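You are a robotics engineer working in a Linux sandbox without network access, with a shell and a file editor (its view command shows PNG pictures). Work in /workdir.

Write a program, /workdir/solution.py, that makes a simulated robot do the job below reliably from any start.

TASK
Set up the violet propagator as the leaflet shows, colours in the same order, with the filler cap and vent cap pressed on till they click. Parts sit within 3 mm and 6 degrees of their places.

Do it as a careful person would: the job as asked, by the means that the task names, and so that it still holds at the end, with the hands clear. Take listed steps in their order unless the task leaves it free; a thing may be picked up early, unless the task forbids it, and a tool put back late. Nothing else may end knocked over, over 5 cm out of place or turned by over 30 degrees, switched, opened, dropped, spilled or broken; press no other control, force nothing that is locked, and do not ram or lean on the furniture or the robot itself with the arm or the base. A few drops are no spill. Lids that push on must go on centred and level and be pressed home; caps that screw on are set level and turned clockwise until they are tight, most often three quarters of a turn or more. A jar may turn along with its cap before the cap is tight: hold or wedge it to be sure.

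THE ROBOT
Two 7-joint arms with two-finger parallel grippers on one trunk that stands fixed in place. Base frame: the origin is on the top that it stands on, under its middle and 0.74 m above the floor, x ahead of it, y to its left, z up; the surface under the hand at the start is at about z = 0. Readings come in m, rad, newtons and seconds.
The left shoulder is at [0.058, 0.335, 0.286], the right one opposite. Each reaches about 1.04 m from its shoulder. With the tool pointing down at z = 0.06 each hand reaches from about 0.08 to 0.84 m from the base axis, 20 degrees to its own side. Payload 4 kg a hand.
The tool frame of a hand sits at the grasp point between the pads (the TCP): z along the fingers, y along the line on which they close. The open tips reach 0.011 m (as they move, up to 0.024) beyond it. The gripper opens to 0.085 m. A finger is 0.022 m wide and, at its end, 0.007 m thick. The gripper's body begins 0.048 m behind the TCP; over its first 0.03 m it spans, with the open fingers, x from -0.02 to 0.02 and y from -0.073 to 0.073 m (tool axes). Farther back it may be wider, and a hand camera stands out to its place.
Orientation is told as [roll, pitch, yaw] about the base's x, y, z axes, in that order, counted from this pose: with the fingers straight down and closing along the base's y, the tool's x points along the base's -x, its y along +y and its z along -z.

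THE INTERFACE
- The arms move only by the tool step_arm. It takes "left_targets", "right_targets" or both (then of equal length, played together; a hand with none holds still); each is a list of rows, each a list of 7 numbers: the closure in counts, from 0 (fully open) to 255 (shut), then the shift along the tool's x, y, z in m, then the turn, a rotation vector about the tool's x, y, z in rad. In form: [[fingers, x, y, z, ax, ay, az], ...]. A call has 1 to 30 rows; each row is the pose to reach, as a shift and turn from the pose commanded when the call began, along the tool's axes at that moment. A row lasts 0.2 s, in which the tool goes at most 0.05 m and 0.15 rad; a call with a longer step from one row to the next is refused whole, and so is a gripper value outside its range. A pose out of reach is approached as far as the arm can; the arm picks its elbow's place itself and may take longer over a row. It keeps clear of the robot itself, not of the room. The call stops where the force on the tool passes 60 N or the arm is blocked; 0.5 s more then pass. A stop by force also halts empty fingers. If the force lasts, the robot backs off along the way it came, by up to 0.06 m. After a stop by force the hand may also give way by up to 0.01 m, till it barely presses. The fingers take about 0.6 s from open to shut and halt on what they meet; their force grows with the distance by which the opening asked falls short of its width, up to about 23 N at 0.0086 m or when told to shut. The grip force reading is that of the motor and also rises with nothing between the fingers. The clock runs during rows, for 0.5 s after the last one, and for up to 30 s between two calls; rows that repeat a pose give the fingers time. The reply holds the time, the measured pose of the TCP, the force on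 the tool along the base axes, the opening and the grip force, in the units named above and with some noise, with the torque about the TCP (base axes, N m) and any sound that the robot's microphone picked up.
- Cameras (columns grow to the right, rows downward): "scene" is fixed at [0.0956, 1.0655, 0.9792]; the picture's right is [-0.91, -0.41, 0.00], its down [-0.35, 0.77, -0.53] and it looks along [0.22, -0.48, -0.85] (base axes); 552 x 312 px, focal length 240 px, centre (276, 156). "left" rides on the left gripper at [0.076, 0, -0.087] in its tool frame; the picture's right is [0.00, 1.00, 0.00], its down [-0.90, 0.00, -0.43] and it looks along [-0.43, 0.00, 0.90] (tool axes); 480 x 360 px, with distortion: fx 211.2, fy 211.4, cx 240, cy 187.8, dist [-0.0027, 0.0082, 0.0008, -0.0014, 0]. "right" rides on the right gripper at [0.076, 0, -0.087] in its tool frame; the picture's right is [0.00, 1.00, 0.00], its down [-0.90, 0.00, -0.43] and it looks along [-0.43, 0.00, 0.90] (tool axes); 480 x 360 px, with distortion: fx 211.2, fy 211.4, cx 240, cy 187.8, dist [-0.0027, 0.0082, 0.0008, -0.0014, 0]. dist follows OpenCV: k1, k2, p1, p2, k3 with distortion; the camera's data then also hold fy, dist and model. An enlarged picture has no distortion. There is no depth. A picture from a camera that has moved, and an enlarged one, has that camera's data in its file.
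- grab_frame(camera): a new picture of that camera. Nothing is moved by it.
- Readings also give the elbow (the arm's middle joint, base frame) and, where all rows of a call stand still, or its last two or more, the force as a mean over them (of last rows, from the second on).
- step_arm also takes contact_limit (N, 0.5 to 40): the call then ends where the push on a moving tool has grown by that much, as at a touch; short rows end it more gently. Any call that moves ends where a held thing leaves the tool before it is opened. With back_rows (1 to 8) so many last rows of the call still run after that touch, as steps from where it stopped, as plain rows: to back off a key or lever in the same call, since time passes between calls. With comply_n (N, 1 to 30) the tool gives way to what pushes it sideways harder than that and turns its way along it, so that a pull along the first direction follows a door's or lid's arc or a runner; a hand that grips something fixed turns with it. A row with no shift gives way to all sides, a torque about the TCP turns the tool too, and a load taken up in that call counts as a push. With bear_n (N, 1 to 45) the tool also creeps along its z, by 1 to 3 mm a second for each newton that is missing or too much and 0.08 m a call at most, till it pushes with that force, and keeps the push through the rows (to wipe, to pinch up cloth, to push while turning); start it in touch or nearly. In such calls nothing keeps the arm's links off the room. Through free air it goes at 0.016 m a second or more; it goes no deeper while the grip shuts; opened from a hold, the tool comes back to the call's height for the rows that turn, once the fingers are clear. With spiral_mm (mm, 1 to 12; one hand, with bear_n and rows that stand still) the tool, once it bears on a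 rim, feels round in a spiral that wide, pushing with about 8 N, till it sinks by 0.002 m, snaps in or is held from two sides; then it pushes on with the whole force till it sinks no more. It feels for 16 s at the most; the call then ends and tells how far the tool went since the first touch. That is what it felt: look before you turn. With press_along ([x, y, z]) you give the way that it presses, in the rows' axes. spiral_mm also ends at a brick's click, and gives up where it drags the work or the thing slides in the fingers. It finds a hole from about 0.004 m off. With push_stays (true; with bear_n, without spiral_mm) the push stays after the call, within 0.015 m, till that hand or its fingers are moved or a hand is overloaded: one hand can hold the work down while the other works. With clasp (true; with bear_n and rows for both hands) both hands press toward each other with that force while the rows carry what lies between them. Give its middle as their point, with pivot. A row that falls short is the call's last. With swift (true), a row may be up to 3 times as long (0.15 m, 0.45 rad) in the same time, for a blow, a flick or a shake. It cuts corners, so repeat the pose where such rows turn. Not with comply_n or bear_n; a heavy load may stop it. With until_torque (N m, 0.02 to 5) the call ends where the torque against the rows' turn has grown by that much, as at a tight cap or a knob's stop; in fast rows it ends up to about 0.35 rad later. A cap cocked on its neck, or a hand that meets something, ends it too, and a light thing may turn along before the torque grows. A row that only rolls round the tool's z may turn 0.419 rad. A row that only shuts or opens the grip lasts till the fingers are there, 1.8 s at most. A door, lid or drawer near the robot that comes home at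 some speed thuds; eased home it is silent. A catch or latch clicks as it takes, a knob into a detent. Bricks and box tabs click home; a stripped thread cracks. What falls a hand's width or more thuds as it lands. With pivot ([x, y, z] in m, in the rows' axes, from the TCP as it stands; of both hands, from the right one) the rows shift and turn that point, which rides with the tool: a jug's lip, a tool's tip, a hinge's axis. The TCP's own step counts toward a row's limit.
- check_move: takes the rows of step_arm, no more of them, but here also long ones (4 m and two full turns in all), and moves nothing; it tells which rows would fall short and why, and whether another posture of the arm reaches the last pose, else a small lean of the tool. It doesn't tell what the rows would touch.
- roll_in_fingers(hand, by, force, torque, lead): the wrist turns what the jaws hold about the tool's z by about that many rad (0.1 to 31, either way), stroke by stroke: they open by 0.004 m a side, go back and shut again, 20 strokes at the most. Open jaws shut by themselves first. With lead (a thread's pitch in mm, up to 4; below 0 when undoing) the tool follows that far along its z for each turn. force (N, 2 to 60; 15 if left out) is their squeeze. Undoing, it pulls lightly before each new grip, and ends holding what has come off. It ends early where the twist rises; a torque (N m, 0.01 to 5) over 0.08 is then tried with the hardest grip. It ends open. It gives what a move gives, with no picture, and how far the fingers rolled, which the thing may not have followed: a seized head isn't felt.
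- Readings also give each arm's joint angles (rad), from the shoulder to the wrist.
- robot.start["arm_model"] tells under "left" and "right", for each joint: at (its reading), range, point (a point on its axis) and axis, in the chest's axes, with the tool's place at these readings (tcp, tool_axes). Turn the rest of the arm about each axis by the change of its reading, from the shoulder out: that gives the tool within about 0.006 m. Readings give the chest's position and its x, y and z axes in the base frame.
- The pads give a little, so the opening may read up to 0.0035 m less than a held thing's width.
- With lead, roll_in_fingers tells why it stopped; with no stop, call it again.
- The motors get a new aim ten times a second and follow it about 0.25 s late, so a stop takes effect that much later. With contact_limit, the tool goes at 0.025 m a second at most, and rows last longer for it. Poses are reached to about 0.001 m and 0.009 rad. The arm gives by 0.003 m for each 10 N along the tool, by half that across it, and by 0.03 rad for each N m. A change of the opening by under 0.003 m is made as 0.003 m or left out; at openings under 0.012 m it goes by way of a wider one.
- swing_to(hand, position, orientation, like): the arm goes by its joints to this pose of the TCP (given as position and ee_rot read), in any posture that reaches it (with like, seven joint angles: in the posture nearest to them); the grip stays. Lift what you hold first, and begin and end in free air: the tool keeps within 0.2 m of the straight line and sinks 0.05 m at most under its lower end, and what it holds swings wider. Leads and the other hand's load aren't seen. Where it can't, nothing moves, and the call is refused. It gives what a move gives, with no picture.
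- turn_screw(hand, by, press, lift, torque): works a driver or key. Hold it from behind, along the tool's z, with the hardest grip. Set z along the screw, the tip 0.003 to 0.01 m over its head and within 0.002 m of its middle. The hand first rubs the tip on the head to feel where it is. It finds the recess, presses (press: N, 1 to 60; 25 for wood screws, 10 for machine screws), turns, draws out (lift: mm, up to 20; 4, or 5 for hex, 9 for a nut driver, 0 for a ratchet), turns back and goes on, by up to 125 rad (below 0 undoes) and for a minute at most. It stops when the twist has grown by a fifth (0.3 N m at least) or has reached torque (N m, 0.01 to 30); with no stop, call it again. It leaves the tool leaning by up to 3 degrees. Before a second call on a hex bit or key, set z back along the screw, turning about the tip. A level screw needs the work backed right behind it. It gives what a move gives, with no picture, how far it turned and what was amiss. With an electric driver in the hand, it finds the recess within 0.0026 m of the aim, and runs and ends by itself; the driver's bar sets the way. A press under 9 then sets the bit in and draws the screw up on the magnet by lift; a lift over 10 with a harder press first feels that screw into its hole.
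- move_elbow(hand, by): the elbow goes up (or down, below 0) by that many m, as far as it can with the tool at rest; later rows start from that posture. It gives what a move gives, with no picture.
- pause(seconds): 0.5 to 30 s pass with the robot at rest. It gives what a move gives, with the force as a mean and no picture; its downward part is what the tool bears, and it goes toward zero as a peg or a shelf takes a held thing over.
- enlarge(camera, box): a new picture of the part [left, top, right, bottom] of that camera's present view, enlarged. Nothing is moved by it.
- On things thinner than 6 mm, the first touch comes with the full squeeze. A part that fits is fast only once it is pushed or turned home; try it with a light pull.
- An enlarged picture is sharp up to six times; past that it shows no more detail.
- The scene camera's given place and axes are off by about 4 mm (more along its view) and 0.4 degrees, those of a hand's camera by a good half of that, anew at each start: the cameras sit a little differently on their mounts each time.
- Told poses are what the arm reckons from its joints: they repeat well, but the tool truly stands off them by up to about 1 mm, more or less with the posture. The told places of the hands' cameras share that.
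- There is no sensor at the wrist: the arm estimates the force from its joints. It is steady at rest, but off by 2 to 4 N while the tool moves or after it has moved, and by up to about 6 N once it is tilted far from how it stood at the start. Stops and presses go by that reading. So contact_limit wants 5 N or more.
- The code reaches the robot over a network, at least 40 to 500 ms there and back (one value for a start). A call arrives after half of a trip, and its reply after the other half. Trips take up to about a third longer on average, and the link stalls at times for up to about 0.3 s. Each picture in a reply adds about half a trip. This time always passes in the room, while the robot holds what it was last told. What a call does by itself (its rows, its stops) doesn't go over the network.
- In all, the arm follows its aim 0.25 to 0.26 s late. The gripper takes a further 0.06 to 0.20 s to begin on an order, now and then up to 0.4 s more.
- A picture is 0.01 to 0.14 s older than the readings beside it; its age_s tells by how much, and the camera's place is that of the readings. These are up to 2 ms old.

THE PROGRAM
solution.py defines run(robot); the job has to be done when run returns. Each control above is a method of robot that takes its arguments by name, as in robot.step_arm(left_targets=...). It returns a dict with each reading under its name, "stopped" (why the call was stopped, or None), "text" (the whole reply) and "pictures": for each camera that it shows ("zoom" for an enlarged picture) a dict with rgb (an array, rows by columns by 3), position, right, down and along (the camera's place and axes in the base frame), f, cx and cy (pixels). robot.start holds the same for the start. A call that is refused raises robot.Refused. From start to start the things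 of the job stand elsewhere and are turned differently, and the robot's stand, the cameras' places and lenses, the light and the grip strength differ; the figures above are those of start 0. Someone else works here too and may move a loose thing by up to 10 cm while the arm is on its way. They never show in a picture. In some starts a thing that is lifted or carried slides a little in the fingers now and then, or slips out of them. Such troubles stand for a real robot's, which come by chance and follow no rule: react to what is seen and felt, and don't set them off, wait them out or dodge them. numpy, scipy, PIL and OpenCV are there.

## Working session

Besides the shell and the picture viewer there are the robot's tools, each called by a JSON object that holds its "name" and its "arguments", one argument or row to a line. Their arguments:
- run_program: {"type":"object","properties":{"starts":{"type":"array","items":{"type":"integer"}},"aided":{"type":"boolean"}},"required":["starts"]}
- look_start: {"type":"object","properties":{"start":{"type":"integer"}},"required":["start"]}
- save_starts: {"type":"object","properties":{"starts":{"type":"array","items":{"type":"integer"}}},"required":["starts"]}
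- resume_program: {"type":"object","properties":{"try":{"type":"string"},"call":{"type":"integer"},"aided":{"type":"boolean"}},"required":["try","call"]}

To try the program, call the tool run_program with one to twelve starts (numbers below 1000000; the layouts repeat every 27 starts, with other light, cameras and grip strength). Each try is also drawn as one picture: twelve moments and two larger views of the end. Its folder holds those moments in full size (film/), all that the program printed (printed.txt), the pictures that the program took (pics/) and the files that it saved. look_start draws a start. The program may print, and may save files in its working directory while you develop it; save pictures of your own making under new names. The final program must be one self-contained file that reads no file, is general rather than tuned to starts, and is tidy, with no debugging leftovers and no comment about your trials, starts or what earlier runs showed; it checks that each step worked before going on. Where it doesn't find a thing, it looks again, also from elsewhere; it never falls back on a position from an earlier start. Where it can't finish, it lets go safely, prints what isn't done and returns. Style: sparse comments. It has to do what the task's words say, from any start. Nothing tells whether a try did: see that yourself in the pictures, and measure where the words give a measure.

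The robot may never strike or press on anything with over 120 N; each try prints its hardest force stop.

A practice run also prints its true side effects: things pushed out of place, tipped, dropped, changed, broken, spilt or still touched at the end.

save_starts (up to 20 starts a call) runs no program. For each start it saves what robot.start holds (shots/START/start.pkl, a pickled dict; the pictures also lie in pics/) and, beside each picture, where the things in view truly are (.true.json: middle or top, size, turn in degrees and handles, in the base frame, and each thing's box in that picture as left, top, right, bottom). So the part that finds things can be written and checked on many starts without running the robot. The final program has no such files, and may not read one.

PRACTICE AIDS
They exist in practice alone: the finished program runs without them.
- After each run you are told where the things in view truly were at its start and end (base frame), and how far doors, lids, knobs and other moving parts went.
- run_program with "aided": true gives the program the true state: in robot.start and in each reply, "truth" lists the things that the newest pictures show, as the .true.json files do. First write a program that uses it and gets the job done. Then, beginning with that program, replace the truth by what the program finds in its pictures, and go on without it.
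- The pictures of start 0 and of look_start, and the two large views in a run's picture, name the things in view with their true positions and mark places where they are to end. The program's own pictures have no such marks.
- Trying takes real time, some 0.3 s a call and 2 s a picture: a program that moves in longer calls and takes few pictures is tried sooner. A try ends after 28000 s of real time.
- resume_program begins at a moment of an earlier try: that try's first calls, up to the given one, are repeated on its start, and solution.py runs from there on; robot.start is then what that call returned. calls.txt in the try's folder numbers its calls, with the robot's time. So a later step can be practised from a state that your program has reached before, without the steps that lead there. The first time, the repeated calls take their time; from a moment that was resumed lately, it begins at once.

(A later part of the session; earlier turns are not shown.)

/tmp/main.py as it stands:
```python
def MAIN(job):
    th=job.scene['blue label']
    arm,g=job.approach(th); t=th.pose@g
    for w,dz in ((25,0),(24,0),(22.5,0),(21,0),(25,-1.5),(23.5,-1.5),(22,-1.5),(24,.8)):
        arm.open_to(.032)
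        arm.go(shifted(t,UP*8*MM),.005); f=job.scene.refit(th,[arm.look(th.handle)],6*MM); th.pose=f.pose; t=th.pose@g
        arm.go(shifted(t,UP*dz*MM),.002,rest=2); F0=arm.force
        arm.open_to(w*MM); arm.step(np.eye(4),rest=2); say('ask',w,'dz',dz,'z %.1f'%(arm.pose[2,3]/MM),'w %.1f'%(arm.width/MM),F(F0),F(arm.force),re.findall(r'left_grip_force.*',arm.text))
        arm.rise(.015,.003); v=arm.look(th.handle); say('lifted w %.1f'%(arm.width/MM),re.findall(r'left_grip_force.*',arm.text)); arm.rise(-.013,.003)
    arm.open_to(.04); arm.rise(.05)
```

```bash
cd /workdir && ls && wc -l src/*.py && cat tools/build.sh && cat tools/tail_dev.py && ls runs | tail -20
```

```text
pics
runs
shots
solution.py
src
start0
tools
v
  294 src/a_base.py
  170 src/b_arm.py
  296 src/c_sight.py
  436 src/d_scene.py
  159 src/e_room.py
  519 src/f_job.py
 1874 total
#!/bin/bash
# build.sh final | dev [main.py] [state.pkl]
cd /workdir
cat src/[a-f]_*.py > solution.py
if [ "$1" = dev ]; then
  cat tools/tail_dev.py >> solution.py
  [ -n "$2" ] && [ "$2" != - ] && cat "$2" >> solution.py
  [ -n "$3" ] && python3 - "$3" >> solution.py <<'P'
import sys,base64,re
f=sys.argv[1]
print("import base64\nRESUME=pickle.loads(base64.b64decode(%r)); RESUME['calls']=%d"%(base64.b64encode(open(f,'rb').read()).decode(),int(re.findall(r'state(\d+)',f)[0])))
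P
fi
python3 -c "import ast;ast.parse(open('solution.py').read())" && wc -l solution.py


# ======== development only ========
import re, pickle, os, time, traceback
LOG={'n':0,'views':[],'calls':0,'pivots':[],'quiet':0}
def F(a,k=1): return np.array2string(np.array(a)*1.0,precision=k,suppress_small=True,separator=',').replace(' ','')
def PD(a,b):
    d=inv(a)@b; return F(d[:3,3]/MM)+F(np.degrees(turn_of(d)))
LOGF=open('log.txt','w'); _print=print
def print(*a,**k):
    if k: return _print(*a,**k)
    _print(*a); say('PRINT',*a)
def say(*a): print('%4d %6.1f'%(LOG['calls'],LOG.get('t',0)),*a,file=LOGF,flush=True)
_note=Arm.note
def note(s,r):
    _note(s,r); LOG['t']=r['t']
Arm.note=note
_call=Arm.call
def call(s,control,**k):
    p0=s.pose; c0=getattr(s,'c0',0); s.c0=s.closure
    try: _call(s,control,**k)
    except s.robot.Refused as e: say('   REFUSED',e,F(s.joints,2),k.get('like') and F(k['like'],2),F(s.pose[:3,3],3),k.get('position') and F(k['position'],3)); raise
    except Trouble as e: say('   STOP',control,(s.stopped or '')[-130:-45],F(p0[:3,3]/MM),F(s.pose[:3,3]/MM),'w %.1f'%(s.width/MM),*[l for l in s.text.splitlines() if 'heard' in l]); raise
    finally: LOG['calls']+=1
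    opts={a:b for a,b in k.items() if a not in('left_targets','right_targets','hand','position','orientation','like')}
    snd=[l for l in s.text.splitlines() if any(w in l.lower() for w in ('click','thud','sound','heard','crack','snap'))]
    if opts or s.stopped or snd or (s.closure==255 and c0!=255): say('   ',s.name[0],control,opts,'moved',F((s.pose-p0)[:3,3]/MM),'z %.1f'%(s.pose[2,3]/MM),'F',F(s.force),'w %.1f'%(s.width/MM),re.sub(r'stopped in row (\d+) .*the force on the tool changed.*',r'TOUCH\1',s.stopped or '')[:200],*snd)
Arm.call=call
_look=Arm.look
def look(s,*a,**k):
    v=_look(s,*a,**k); LOG['calls']+=1; v.id=LOG['calls']; return v
Arm.look=look
_vinit=View.__init__
def vinit(s,picture,camera,width):
    _vinit(s,picture,camera,width); s.raw=(picture,width)
View.__init__=vinit
def keep(f,views,p,reach):
    LOG['views'].append(([v.id for v in views],[v.raw for v in views],views[0].camera.fix.copy(),views[0].camera.table,[k for k,x in globals().items() if x is f.shape][0]+'/'+str(f.colour),p,f.pose,f.rest,f.firmness,reach,f.blockers and [([x.corners for x in b[0]],b[1],b[2]) for b in f.blockers]))
    LOG['pivots'].append(f.pivot)
_settle,_refine=Fit.settle,Fit.refine
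def settle(f,views,reach):
    p=f.pose; _settle(f,views,reach)
    if len(views)<8: keep(f,views,p,reach)
def refine(f,views,reaches,camera=None):
    p=f.pose; _refine(f,views,reaches,camera)
    if camera: keep(f,views,p,reaches[0]); say('  calib#%d'%(len(LOG['views'])-1),F(camera.fix[:3,3]/MM),F(turn_of(camera.fix)*1e3),'sup %.2f'%f.support)
Fit.settle,Fit.refine=settle,refine
_fit=Scene.fit
def fit(s,thing,pose,views,*a,**k):
    f=_fit(s,thing,pose,views,*a,**k)
    if len(views)<8 and not LOG['quiet']:
        rel=' seat '+PD(s.seat(thing),f.pose) if thing.support and s[thing.support].pose is not None and gap(s.seat(thing),f.pose)<.09 else ''
        say('  fit#%d'%(len(LOG['views'])-1),thing.name,'sup %.2f col %.2f'%(f.support,f.share),'at',F(f.pose[:3,3]/MM),'%.1f'%np.degrees(yaw_of(f.pose)),'chg',PD(pose,f.pose),rel)
    return f
Scene.fit=fit
_lower=Job.lower
def lower(arm,h):
    r=_lower(arm,h); say('  LEFT %.1f of %.1f'%(r/MM,h/MM),arm.held.name if arm.held else 'tips'); return r
Job.lower=staticmethod(lower)
def quiet(name):
    old=getattr(Scene,name)
    def new(s,thing,*a,**k):
        LOG['quiet']+=1; n0=len(LOG['views'])
        try: r=old(s,thing,*a,**k)
        finally: LOG['quiet']-=1
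        if not LOG['quiet']:
            def no(f): return next((i for i in range(n0,len(LOG['views'])) if LOG['views'][i][6] is f.pose),-1)
            for f in (r[:2] if isinstance(r,list) else [r]):
                say('  %s#%d'%(name,no(f)),thing.name,'score %.2f sup %.2f col %.2f'%(f.score,f.support,f.share),'at',F(f.pose[:3,3]/MM),'%.1f'%np.degrees(yaw_of(f.pose)),'tilt %.0f'%np.degrees(tilt_of(f.pose)),*(['chg',PD(thing.pose,thing.nearest(f.pose))] if name=='measure' else ['free'*(f.rest is f.pose)]))
        return r
    setattr(Scene,name,new)
quiet('search'); quiet('measure')
_cs=Job.seated
def cs(s,arm,t):
    r=_cs(s,arm,t); say('  SEAT',t.name,r); return r
Job.seated=cs
_cg=Job.check_grip
def cg(s,arm,*a):
    g=arm.grip; _cg(s,arm,*a); d=arm.grip@inv(g); p=arm.held.hold.point; say('  GRIP',arm.held.name,F((apply(arm.grip,p)-apply(g,p))/MM),F(np.degrees(turn_of(d))))
Job.check_grip=cg
_sweep=Job.sweep
def sweep(s):
    V=_sweep(s); say('SWEEP',len(V))
    if not os.path.exists('survey.pkl'): pickle.dump((s.left.robot.start.get('arm_model'),None,[v.raw[0] for v in V]),open('survey.pkl','wb'))
    return V
Job.sweep=sweep
_plan=Job.plan
def plan(s,thing):
    t=time.process_time(); p=_plan(s,thing); h=thing.pose@p[2]
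    say('PLAN',thing.name,p[0].name,'hold',[x is p[1] for x in thing.holds].index(True),'yaw %.0f'%np.degrees(yaw_of(h)),'pitch %.0f'%np.degrees(np.arcsin(h[2,0])),'inpart %.0f'%(180-np.degrees(tilt_of(p[2]))),'%.1fs'%(time.process_time()-t))
    return p
Job.plan=plan
def wrap_state(name):
    old=getattr(Job,name)
    def new(s,*a,**k):
        if name in('seek','put_down'): say(name.upper(),getattr(a[0],'name',''))
        r=old(s,*a,**k)
        st=dict(things={n:{k:getattr(t,k) for k in ('pose','rides','stance','held','done','lost','upset')} for n,t in s.scene.things.items()},holds={n:[x is t.hold for x in t.holds].index(True) for n,t in s.scene.things.items() if t.hold},scene={k:getattr(s.scene,k) for k in ('leaflets','clutter','visited','places')},
            arms=[dict(cam=vars(a.camera),closure=a.closure,held=a.held and a.held.name,grip=a.grip,joints=a.joints,width=a.width) for a in s.arms],model=s.left.robot.start.get('arm_model'))
        pickle.dump(st,open('state%03d.pkl'%LOG['calls'],'wb')); say('STATE after',name,*[x.name for x in a if isinstance(x,Thing)])
        if name=='take' and DROPS.get(a[0].name): fumble(r,DROPS[a[0].name].pop(0))
        return r
    setattr(Job,name,new)
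DROPS={}
def fumble(arm,how):
    """(dx,dy,dz,turn about tool y): moves by that in world axes and opens at 2/3 of the way"""
    d=inv(arm.pose)@shifted(arm.pose,np.array(how[:3]))@twist((0,0,0,0,how[3],0)); way=np.r_[d[:3,3],turn_of(d)]; n=max(5,int(abs(how[3])/.12)+1)
    rows=[[255 if k<n-1 else 0,*map(float,way*k/n)] for k in range(1,n+1)]+[[0,*map(float,way)]]*2+[[255,*map(float,way)]]*4
    say('FUMBLE',arm.held.name,how); arm.call('step_arm',left_targets=rows)
for _n in ('prepare','take','set_in','seek','put_down'): wrap_state(_n)
def restore(job,st):
    for n,d in st['things'].items():
        t=job.scene[n]; vars(t).update(d)
        if np.allclose(t.stance,t.upright): t.stance=t.upright
    for n,k in st['holds'].items(): job.scene[n].hold=job.scene[n].holds[k]
    vars(job.scene).update(st['scene'])
    for a,d in zip(job.arms,st['arms']):
        vars(a.camera).update(d['cam']); a.closure=d['closure']; a.held=d['held'] and job.scene[d['held']]; a.grip=d['grip']
def run(robot):
    try:
        if RESUME: robot.start.setdefault('arm_model',RESUME['model']); LOG['calls']=RESUME['calls']
        job=Job(robot)
        if RESUME: restore(job,RESUME)
        else: job.prepare()
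        try: MAIN(job)
        except Trouble as e: say('GAVE UP',e)
        job.finish()
    except Exception: say(traceback.format_exc()); _print(traceback.format_exc()[-160:])
    pickle.dump([v+(p,) for v,p in zip(LOG['views'],LOG['pivots'])],open('fits.pkl','wb'))
RESUME=None
def MAIN(job): job.assemble()
016_start4
017_start3
017_start4
017_start5
017_start6
018_start4
019_start3
020_start4
021_start115
021_start116
021_start117
021_start118
021_start119
021_start121
022_start120
022_start122
022_start130
023_start130
024_start130
025_start130
```

```bash
cd /workdir && cat src/f_job.py
```

```text
# ---------------------------------------------------------------- the job

NUDGES = np.array([(0, 0), (0, 0), (0, 2), (0, -2), (0, 0), (2, 0), (-2, 0), (0, 4), (0, -4)])


def awkward(pose):
    """What it costs to have the hand lean like this."""
    pitch = np.arcsin(np.clip(pose[2, 0], -1, 1))
    return 0.9 * abs(pitch) + pitch ** 2 - 0.35 * pitch + 6 * abs(pose[2, 1]) if pose[2, 2] < -0.5 else np.inf


def unlike(yaws):
    """A dislike of poses that face the same way as these."""
    return lambda pose: sum(2 * max(0, np.cos(yaw_of(pose) - yaw)) for yaw in yaws)


def abeam(thing, sine):
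    """A dislike of poses from which a thing's long side is not seen at this slant."""
    def dislike(pose):
        sight = apply(inv(thing.pose) @ pose, MOUNT[:3, 3]) - thing.shape.middle
        return (4 * abs(sine * norm(sight) - abs(sight[1])) + 2 * abs(sight[0])) / norm(sight)
    return dislike


class Job:
    """The left arm does the work; the right one helps with what is out of its reach."""

    def __init__(self, robot):
        self.scene, self.troubles = Scene(), (Trouble, robot.Refused)
        self.arms = self.left, self.right = Arm(robot, "left"), Arm(robot, "right")
        self.sweeps = 0
        for arm in self.arms:
            self.scene.visited += [arm.body(arm.joints)[:, :2], ring(*arm.kin.shoulder[:2] / MM, 200, 0)[:, :2]]

    def other(self, arm):
        return self.right if arm is self.left else self.left

    def room(self, arm, *left_out):
        """The arm's room while the other one is parked."""
        other = self.other(arm)
        return Room(self.scene, arm, other.body(other.kin.posture(self.parking(other))), left_out + (arm.held,))

    def parking(self, arm):
        bearing = 1.1 * (arm is self.left)
        return tool(arm.kin.around(bearing, 0.22, 0.45), bearing + np.pi + np.copysign(1.5, arm.kin.side))

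    def park(self, arm):
        if gap(arm.pose, self.parking(arm)) > 0.02:
            other = self.other(arm)
            Room(self.scene, arm, other.body(other.joints), [arm.held]).travel(self.parking(arm))

    def face(self, arm, point, distance, dislike):
        self.park(self.other(arm))
        room = self.room(arm)
        room.travel(room.viewpoint(point, distance, dislike))

    # ------------------------------------------------------------ finding things

    def sweep(self):
        """Pictures from all round the left arm's foot, each time from other places."""
        arm, views = self.left, []
        self.park(self.right)
        bearings = np.radians([95, 63, 31, -1, -30, -58]) - 0.2 * (self.sweeps % 2)
        stops = [(bearing, 0.05) for bearing in np.linspace(bearings[-1], bearings[0], 5)]
        for bearing, pitch in stops + [(bearing, 0.75) for bearing in bearings]:
            pose = tool(arm.kin.around(bearing, 0.31 - 0.05 * (self.sweeps % 3), 0.36), bearing + np.pi, pitch)
            self.scene.visited.append(apply(pose, hand_points(85)[::50])[:, :2])
            try:
                self.room(arm).travel(pose)
                views.append(arm.look())
            except self.troubles:
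                self.scene.visited.pop()
        self.sweeps += 1
        return views

    def survey(self):
        views = self.sweep()
        self.left.learn_table(views)
        self.right.learn_table([self.right.look()])
        bases = [cone(*arm.kin.shoulder[:2] / MM, 55, 0, 55, 340) for arm in self.arms]
        if not self.scene.take_stock(views, bases):
            self.scene.take_stock(views + self.sweep(), bases)

    def calibrate(self, arm):
        """Fits the camera's seat on the hand to views of the holder from three sides."""
        holder, views, yaws = self.scene["holder"], [], []
        for _ in range(3):
            self.face(arm, holder.middle, 0.22, unlike(yaws))
            yaws.append(yaw_of(arm.pose))
            views += arm.look_over([apply(holder.pose, rect(0, 0, 75, 45, 40))])
            if self.follow(holder, views[-2:]) > 8 * MM and len(yaws) > 1:
                raise Trouble("the holder has moved while it was measured")
        fit = Fit(HOLDER, holder.colour, holder.pose, (0.02, 0.02, 0.2 * MM, 0.001, 0.001, 0.2),
                  self.scene.blockers(holder, holder.pose), slid(holder.stance, holder.pose))
        fit.refine(views, np.geomspace(6 * MM, 0.5 * MM, 8), arm.camera)
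        self.scene.place(holder, fit.pose)
        arm.camera.fitted = True

    def find_front(self):
        """Turns the trough's frame so that its white plate is on the -y side."""
        trough = self.scene["trough"]
        self.face(self.left, trough.middle, 0.3, abeam(trough, 0.7))
        view = self.left.look(trough.corners)
        self.follow(trough, [view])
        if apply(inv(trough.pose), view.eye)[1] > 0:
            trough.pose = trough.pose @ flat(0, 0, 0, np.pi)
        plate = apply(trough.pose, np.mgrid[-24:25:4, -60.5:-60, 15:28:3].reshape(3, -1).T * MM)
        plate = plate[view.shows(plate, self.scene.blockers(trough, trough.pose))]
        if np.mean(view.at(view.colours["green"], plate)) > 0.6:
            trough.pose = trough.pose @ flat(0, 0, 0, np.pi)

    def read_labels(self):
        """Looks at the row of labels from the side, to tell which stands where."""
        scene, stand = self.scene, self.scene["stand"]
        if stand.pose is not None:
            self.face(self.left, stand.middle + UP * 0.03, 0.25, abeam(stand, 0.65))
            if scene.search_labels([self.left.look(apply(stand.pose, rect(0, 0, 140, 50, 40)))], stand.middle, 0.2):
                return
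        scene.search_labels(self.sweep(), WORKPLACE, 0.85)
        raise Trouble("the labels were not where they seemed to be")

    def follow(self, thing, views):
        """Measures a thing afresh in a whole view and enlarged ones; gives how far it has moved."""
        scene, before = self.scene, thing.pose
        if thing.slotted:
            stand = scene.measure(scene["stand"], views)
            if thing.rides and stand.score > 0.2:
                scene.place(scene["stand"], stand.pose)
            fit = scene.refit(thing, views[1:], 3 * MM)
        else:
            fit = scene.measure(thing, views)
        if fit.score < 0.08:
            raise Lost(thing)
        if thing.slotted:
            thing.pose = fit.pose
        else:
            scene.place(thing, thing.nearest(fit.pose))
        return gap(before, thing.pose)

    def look_around(self, arm, thing, centre):
        """Looks for a thing about centre till close views from two more sides bear it out; gives its fit."""
        views, yaws, fit, agreed = [], [], None, 0
        while len(views) < (6 if fit else 3):
            spot, close = fit.middle if fit else centre, bool(fit)
            self.face(arm, spot, 0.16 + 0.4 * thing.shape.length if close else 0.34, unlike(yaws[-2:]))
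            yaws.append(yaw_of(arm.pose))
            views.append(arm.look(spot + (0.03 + thing.shape.length / 2) * CUBE if close else None, past_load=True))
            fits = [fit for fit in self.scene.search(thing, views, centre, 0.3, thing.upset) if fit.score > 0.02]
            fit = max(fits, key=lambda fit: fit.score / (0.04 + norm(fit.middle - centre) ** 2), default=None)
            agreed = agreed + 1 if close and fit and norm(fit.middle - spot) < 0.04 else 0
            if agreed >= 2 and fit.score > 0.035:
                return fit
        return None

    def seek(self, thing):
        """Looks for a thing about its last place, and then wherever a sweep shows its like."""
        scene = self.scene

        def centres():
            if thing.pose is not None:
                yield thing.middle * (1, 1, 0)
            for fit in scene.search(thing, self.sweep(), WORKPLACE, 0.85, thing.upset)[:3]:
                yield fit.middle

        for centre in centres():
            for arm in self.arms[::-1] if self.right.held else self.arms:
                with suppress(NoWay):
                    if not (fit := self.look_around(arm, thing, centre)):
                        break
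                    thing.stance = fit.rest
                    if thing.shape is LABEL and not thing.slotted:
                        thing.rides = None
                    scene.place(thing, thing.nearest(fit.pose) if thing.rides and thing.pose is not None else fit.pose)
                    scene.clutter = [spot for spot in scene.clutter if norm(spot - thing.middle[:2]) > 0.045]
                    return
        thing.upset = bool(thing.support) and not thing.done
        raise Trouble(f"the {thing.name} is nowhere to be seen")

    # ------------------------------------------------------------ choosing a way

    @staticmethod
    def options(room, thing, hold, pose, grasp, lift):
        """Costs, postures and poses of the tool at which it can have this grasp of a part at pose."""
        widths = np.array([0, 6 * MM]) + hold.width * MM
        for angle in thing.alike:
            hand = pose @ flat(0, 0, 0, angle) @ grasp
            if awkward(hand) < 3 and room.arm.kin.spans(hand):
                cost, joints = room.rate(hand, widths, lift)
                if cost < np.inf:
                    yield cost + awkward(hand), joints, hand

    def open_places(self, thing):
        """A few poses on the free table for each way in which the part can rest there."""
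        room, places = self.room(self.left, thing), np.array(self.scene.places)
        spots = sorted(((a + b) / 2 for a, b in itertools.combinations_with_replacement(places, 2)),
                       key=lambda spot: abs(norm(spot - self.left.kin.shoulder[:2]) - 0.38))
        for stance in thing.stances[thing.shape is LABEL:]:
            for yaw in ROUND[::3] if thing.turns(stance) else (0,):
                poses = []
                for margin, spot in itertools.product((55, 25), spots):
                    pose = flat(*spot, 0, yaw) @ stance
                    if (len(poses) < 4 and all(gap(pose, other) > 0.12 for other in poses)
                            and room.free(apply(pose, thing.shape.skin[::20]) * (1, 1, 0) + UP * MM, margin, 0)):
                        poses.append(pose)
                yield from poses

    def stopovers(self, thing):
        """Places on the table, each with what it costs to get the part on from there to its seat."""
        poses = [self.scene.seat(thing), *self.open_places(thing)]
        rooms = [self.room(arm, thing) for arm in self.arms]
        costs = np.array([[dislike / 2 + min((cost for cost, *_ in self.options(room, thing, hold, pose, grasp, 0.06)),
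                                             default=np.inf)
                           for room in rooms for hold, grasp, dislike in thing.grasps] for pose in poses])
        onward = dijkstra((costs[:, None] + costs).min(2) + 3, indices=0)
        return [(onward[k], poses[k]) for k in np.argsort(onward)[1:]]

    def best_grasp(self, arm, thing, goals):
        """The cost, the hold and the tool's pose on the part by which an arm best takes it to one of the goals."""
        room, best = self.room(arm, thing), (np.inf, None, None)
        bounds = [goals[0][0] + dislike + sum(min(awkward(pose @ flat(0, 0, 0, angle) @ grasp) for angle in thing.alike)
                                              for pose in [thing.pose] + [goals[0][1]] * (len(goals) == 1))
                  for _, grasp, dislike in thing.grasps]
        for k in np.argsort(bounds):
            if bounds[k] >= best[0]:
                break
            hold, grasp, dislike = thing.grasps[k]
            picks = list(self.options(room, thing, hold, thing.pose, grasp, 0.06))
            puts = [(cost + onward, joints) for onward, goal in goals if picks and bounds[k] + onward - goals[0][0] < best[0]
                    for cost, joints, _ in self.options(room, thing, hold, goal, grasp, thing.clear * MM)]
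            for (pick_cost, start, pick), (put_cost, end) in itertools.product(picks, puts):
                cost = dislike + pick_cost + put_cost + 0.15 * abs(end[6] - start[6]) + 0.08 * abs(start[6] - arm.joints[6])
                if cost < best[0]:
                    best = cost, hold, inv(thing.pose) @ pick
        return best

    def plan(self, thing):
        """The arm, the hold and the tool's pose on the part: straight to its seat, or else by a stopover."""
        for straight in (True, False):
            goals = [(0, self.scene.seat(thing))] if straight else self.stopovers(thing)
            choices = [(*self.best_grasp(arm, thing, goals), arm) for arm in self.arms if goals]
            for cost, hold, grasp, arm in sorted(choices, key=lambda entry: entry[0] + 2.5 * (entry[3] is self.right)):
                with suppress(NoWay):
                    if cost < np.inf and self.room(arm, thing).route(shifted(thing.pose @ grasp, UP * 0.06)):
                        return arm, hold, grasp
        raise Trouble(f"no hand can get at the {thing.name}")

    def way_to(self, arm, room, goal):
        """The tool's pose at which the held part is at goal, or None."""
        thing = arm.held
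        options = self.options(room, thing, thing.hold, goal, inv(arm.grip), thing.clear * MM)
        best = min(options, key=lambda entry: entry[0] + 0.15 * abs(entry[1][6] - arm.joints[6]), default=None)
        return best and best[2]

    # ------------------------------------------------------------ taking a part

    def approach(self, thing):
        """Brings an open hand over the part; gives the arm and the tool's pose on the part."""
        for _ in range(4):
            arm, thing.hold, grasp = self.plan(thing)
            self.park(self.other(arm))
            if not arm.camera.fitted:
                with suppress(NoWay):
                    self.calibrate(arm)
            room, width = self.room(arm, thing), thing.hold.width * MM
            arm.open_to(next((width + extra for extra in (0.02, 0.014, 0.01)
                              if room.rate(thing.pose @ grasp, [width + extra], 0)[0] < 3), width + 0.006))
            self.room(arm).travel(shifted(thing.pose @ grasp, UP * thing.overhead))
            if self.follow(thing, arm.look_over([thing.handle])) < 8 * MM:
                return arm, grasp
        raise Trouble(f"the {thing.name} does not stay in one place")

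    def take(self, thing):
        arm, grasp = self.approach(thing)
        spread, target, hold, thing.upset = arm.width, thing.pose @ grasp, thing.hold, True
        arm.go(shifted(target, UP * (thing.overhead - 0.012)))
        arm.go(target, 0.005, contact_limit=8)
        view = arm.look(thing.handle)
        fit = self.scene.refit(thing, [view], 4 * MM)
        if gap(arm.pose, target) < 3 * MM and gap(fit.pose, thing.pose) < 4 * MM and fit.score > 0.04:
            arm.open_to(0)
        if not hold.fits(arm.width):
            arm.open_to(spread)
            arm.rise(thing.overhead)
            raise Lost(thing)
        arm.held, arm.grip, thing.rides, thing.held = thing, inv(view.tool) @ fit.pose, None, True
        if thing.shape is LABEL:
            pinch = frame(apply(arm.grip, hold.point))
            square = frame(rotation=turn(np.cross(arm.grip[:3, :3] @ grasp[:3, 1], (0, 1, 0))))
            arm.grip = pinch @ square @ inv(pinch) @ arm.grip
        arm.grip[1, 3] -= apply(arm.grip, hold.point)[1]
        arm.rise(0.035, 0.008)
        thing.pose = arm.pose @ arm.grip
        self.check_grip(arm, [arm.look(thing.corners)], 3)
        return arm

    def check_grip(self, arm, views, doubt=1):
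        """Measures how the held part sits in the fingers, and whether it has slid down in them."""
        thing, hand = arm.held, views[-1].tool
        pose, give = hand @ arm.grip, np.array(thing.hold.give)
        fit, slipped = (self.scene.fit(thing, pose, views, reach, give, pose, axes=hand, pivot=thing.hold.point)
                        for reach, give in ((doubt * MM, doubt * give), (7 * MM, 3 * give + (0, 0, 5 * MM, 0, 0, 0))))
        if slipped.score > 1.3 * fit.score + 0.05 and slipped.strayed()[2] < 1.5 * MM:
            fit = slipped
        arm.grip, thing.pose = inv(hand) @ fit.pose, fit.pose

    # ------------------------------------------------------------ setting it in

    def focus(self, arm, thing):
        """The spots at which the held part and its seat are seen best."""
        shape, seat, held = thing.shape, self.scene.seat(thing), arm.pose @ arm.grip
        if shape.length > 0.2:
            ends = [rect(side * (shape.high[0] / MM - 10), 0, 20, 62, 0) for side in (-1, 1)]
            seat = shifted(seat, UP * thing.entry * MM) @ flat(0, 0, 0, np.pi * (seat[:3, 0] @ held[:3, 0] < 0))
            top = UP * 0.04 * (shape is HOLDER)
            return [np.vstack([apply(held, end + top), apply(seat, end)]) for end in ends] + [thing.handle]
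        around = apply(seat, shape.corners + np.sign(shape.corners) * (0.012, 0.012, 0))
        return [np.vstack([around[around[:, 2] < seat[2, 3] + (thing.entry + 2) * MM], apply(held, shape.corners)])]

    def check_support(self, thing, views, reach):
        """Measures what the part goes on; gives whether that is there."""
        scene, support = self.scene, self.scene[thing.support]
        if support.shape is DOME:
            fit = scene.fit(support, support.pose, views, 3 * MM, KNOWN, shape=NECK)
        else:
            fit = scene.fit(support, support.pose, views, reach, KNOWN)
        if fit.support > 0.35 and support.shape is DOME:
            support.pose = fit.pose
        elif fit.support > 0.35:
            scene.place(support, fit.pose)
        return fit.support > 0.35

    def guide(self, thing):
        """The thing by which a part's seat is found."""
        return self.scene["trough" if thing.support == "dome" else thing.support]

    def bring(self, arm, thing):
        """Carries the part over its seat; gives the turn at which it is to go in, and the tool's pose."""
        scene = self.scene
        for _ in range(4):
            room = self.room(arm)
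            target = self.way_to(arm, room, scene.seat(thing))
            if target is None:
                raise Trouble(f"the {thing.name} cannot be set in as it is held")
            turned = inv(scene.seat(thing)) @ target @ arm.grip
            room.travel(shifted(target, UP * thing.clear * MM))
            thing.pose = arm.pose @ arm.grip
            views = arm.look_over(self.focus(arm, thing))
            self.check_grip(arm, views[1:])
            if self.follow(self.guide(thing), views) < 8 * MM:
                if not self.check_support(thing, views[1:], 1 * MM):
                    raise Lost(self.guide(thing))
                return turned, views[-1].tool
        raise Trouble(f"the {self.guide(thing).name} does not stay in one place")

    def line_up(self, arm, thing, nudge):
        """Steps down to just over the seat, correcting by what the camera shows; gives the height left."""
        turned, hand = self.bring(arm, thing)
        foot = thing.shape.corners[thing.shape.corners[:, 2] < thing.shape.low[2] + 1 * MM]
        for attempt in range(7):
            seat = self.scene.seat(thing) @ flat(*nudge) @ turned
            off = apply(inv(seat) @ hand @ arm.grip, foot) - foot
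            height, aside = off[:, 2].min(), np.abs(off[:, :2]).max(0)
            if height < (thing.entry + 6) * MM and np.all(aside < np.array(thing.play) * MM * (1 + attempt / 2)):
                return off[:, 2].mean()
            hover = 1.0 if (thing.entry + 2.7) * MM < height < (thing.entry + 7) * MM else 4.0
            step = inv(hand) @ shifted(seat, UP * (thing.entry + hover) * MM) @ inv(arm.grip)
            if norm(turn_of(step)) > 0.2:
                break
            arm.step(step, 0.006)
            thing.pose = arm.pose @ arm.grip
            if thing.blind:
                views = [arm.look()]
            else:
                views = [arm.look(points) for points in self.focus(arm, thing)[:2]]
                self.check_grip(arm, views)
                self.check_support(thing, views, 2 * MM)
            hand = views[-1].tool
        raise Trouble(f"the {thing.name} cannot be lined up")

    @staticmethod
    def lower(arm, height):
        """Goes down till the hand or its load bears on something; gives the height that is left."""
        floor = arm.pose[2, 3] - height
        if height > 0.02:
            arm.rise(0.008 - height, 0.004, contact_limit=6)
        if not arm.stopped:
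            arm.rise(floor - 4 * MM - arm.pose[2, 3], 0.0012, contact_limit=6)
        return arm.pose[2, 3] - floor

    @staticmethod
    def press(arm):
        """Presses down till a click is heard; gives whether it was."""
        for force in (30, 38):
            if not arm.clicked:
                arm.rise(-0.012, 0.0012, contact_limit=force)
        return arm.clicked

    @staticmethod
    def release(arm):
        thing = arm.let_go()
        arm.open_to(thing.hold.width * MM + 6 * MM)
        arm.rise(thing.overhead, 0.01)

    def put_down(self, arm):
        thing, room = arm.held, self.room(arm)
        for _, goal in self.stopovers(thing):
            target = self.way_to(arm, room, goal)
            if target is not None:
                room.travel(shifted(target, UP * 0.03))
                self.lower(arm, 0.03)
                thing.stance = goal
                return self.release(arm)
        raise Trouble(f"there is no place for the {thing.name}")

    def set_in(self, arm, thing):
        scene, arm.clicked = self.scene, False
        for count, nudge in enumerate(NUDGES * thing.play * MM):
            left = self.lower(arm, self.line_up(arm, thing, nudge))
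            touched = arm.stopped
            if touched and left < thing.home * MM:
                break
            arm.rise(thing.clear * MM - left, 0.008)
            if not touched or count == len(NUDGES) // 2:
                self.seek(self.guide(thing))
        else:
            self.put_down(arm)
            raise Lost(thing)
        if thing.clicks:
            self.press(arm)
        self.release(arm)
        if thing.clicks and not arm.clicked:
            arm.open_to(0)
            self.lower(arm, 0.03)
            self.press(arm)
            arm.rise(0.03)
        if not (arm.clicked if thing.clicks else self.seated(arm, thing)):
            raise Lost(thing)
        thing.stance = flat(0, 0, scene[thing.support].stance[2, 3] + thing.seat[2] * MM)
        thing.pose = slid(thing.stance, thing.pose if thing.shape is DOME else scene.seat(thing))
        thing.rides, thing.done, thing.upset = "trough", True, False

    def seated(self, arm, thing):
        """Whether the part, now let go, sits in its place; if in doubt, seen from a second side."""
        scene = self.scene
        for second in (False, True):
            if second:
                self.face(arm, thing.middle, 0.16 + 0.4 * thing.shape.length, unlike([yaw_of(arm.pose)]))
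            thing.pose = thing.nearest(scene.seat(thing))
            views = [arm.look(thing.corners)] + [arm.look(thing.handle) for _ in range(thing.shape is DOME)]
            if thing.shape.length < 0.2:
                self.check_support(thing, views, 2 * MM)
            seat = thing.nearest(scene.seat(thing))
            fit = scene.fit(thing, seat, views, 3 * MM, SEATED, seat)
            proud = np.abs(apply(fit.pose, thing.shape.corners) - apply(seat, thing.shape.corners))[:, 2].max()
            if fit.score > 0.1 and norm(fit.strayed()[:2]) < 4 * MM and proud < 3.5 * MM and tilt_of(fit.pose) < 0.15:
                thing.pose = fit.pose
                return True
        return False

    def install(self, thing):
        """Takes a part to its seat, by way of the table if it has to be turned over or handed on."""
        for _ in range(4):
            arm = next((arm for arm in self.arms if arm.held), None) or self.take(thing)
            self.park(self.other(arm))
            if self.way_to(arm, self.room(arm), self.scene.seat(thing)) is not None:
                return self.set_in(arm, thing)
            self.put_down(arm)
        raise Trouble(f"the {thing.name} cannot be brought to its place")

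    # ------------------------------------------------------------ the whole

    def insist(self, step, *arguments):
        """Repeats a step till it works; whatever gets lost on the way is looked for first."""
        for _ in range(8):
            try:
                for thing in self.scene.things.values():
                    if thing.lost:
                        self.seek(thing)
                return step(*arguments)
            except self.troubles as trouble:
                print(f"Trying again: {trouble}.")
        raise Trouble("too many tries")

    def prepare(self):
        self.insist(self.survey)
        self.insist(self.calibrate, self.left)
        self.insist(self.find_front)
        self.insist(self.read_labels)

    def assemble(self):
        for thing in self.scene.things.values():
            if thing.support and not thing.done:
                self.insist(self.install, thing)

    def finish(self):
        """Puts down what is still held, takes the hands away and tells what is left."""
        for arm in self.arms:
            with suppress(*self.troubles):
                if arm.held:
                    self.put_down(arm)
            with suppress(*self.troubles):
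                if arm.held:
                    self.lower(arm, arm.pose[2, 3])
                    self.release(arm)
                self.park(arm)
        left = [thing.name for thing in self.scene.things.values() if thing.support and not thing.done]
        print(f"Not in place: {', '.join(left)}." if left else "The propagator is set up.")


def run(robot):
    job = Job(robot)
    try:
        with suppress(Trouble):
            job.prepare()
            job.assemble()
    finally:
        job.finish()
```

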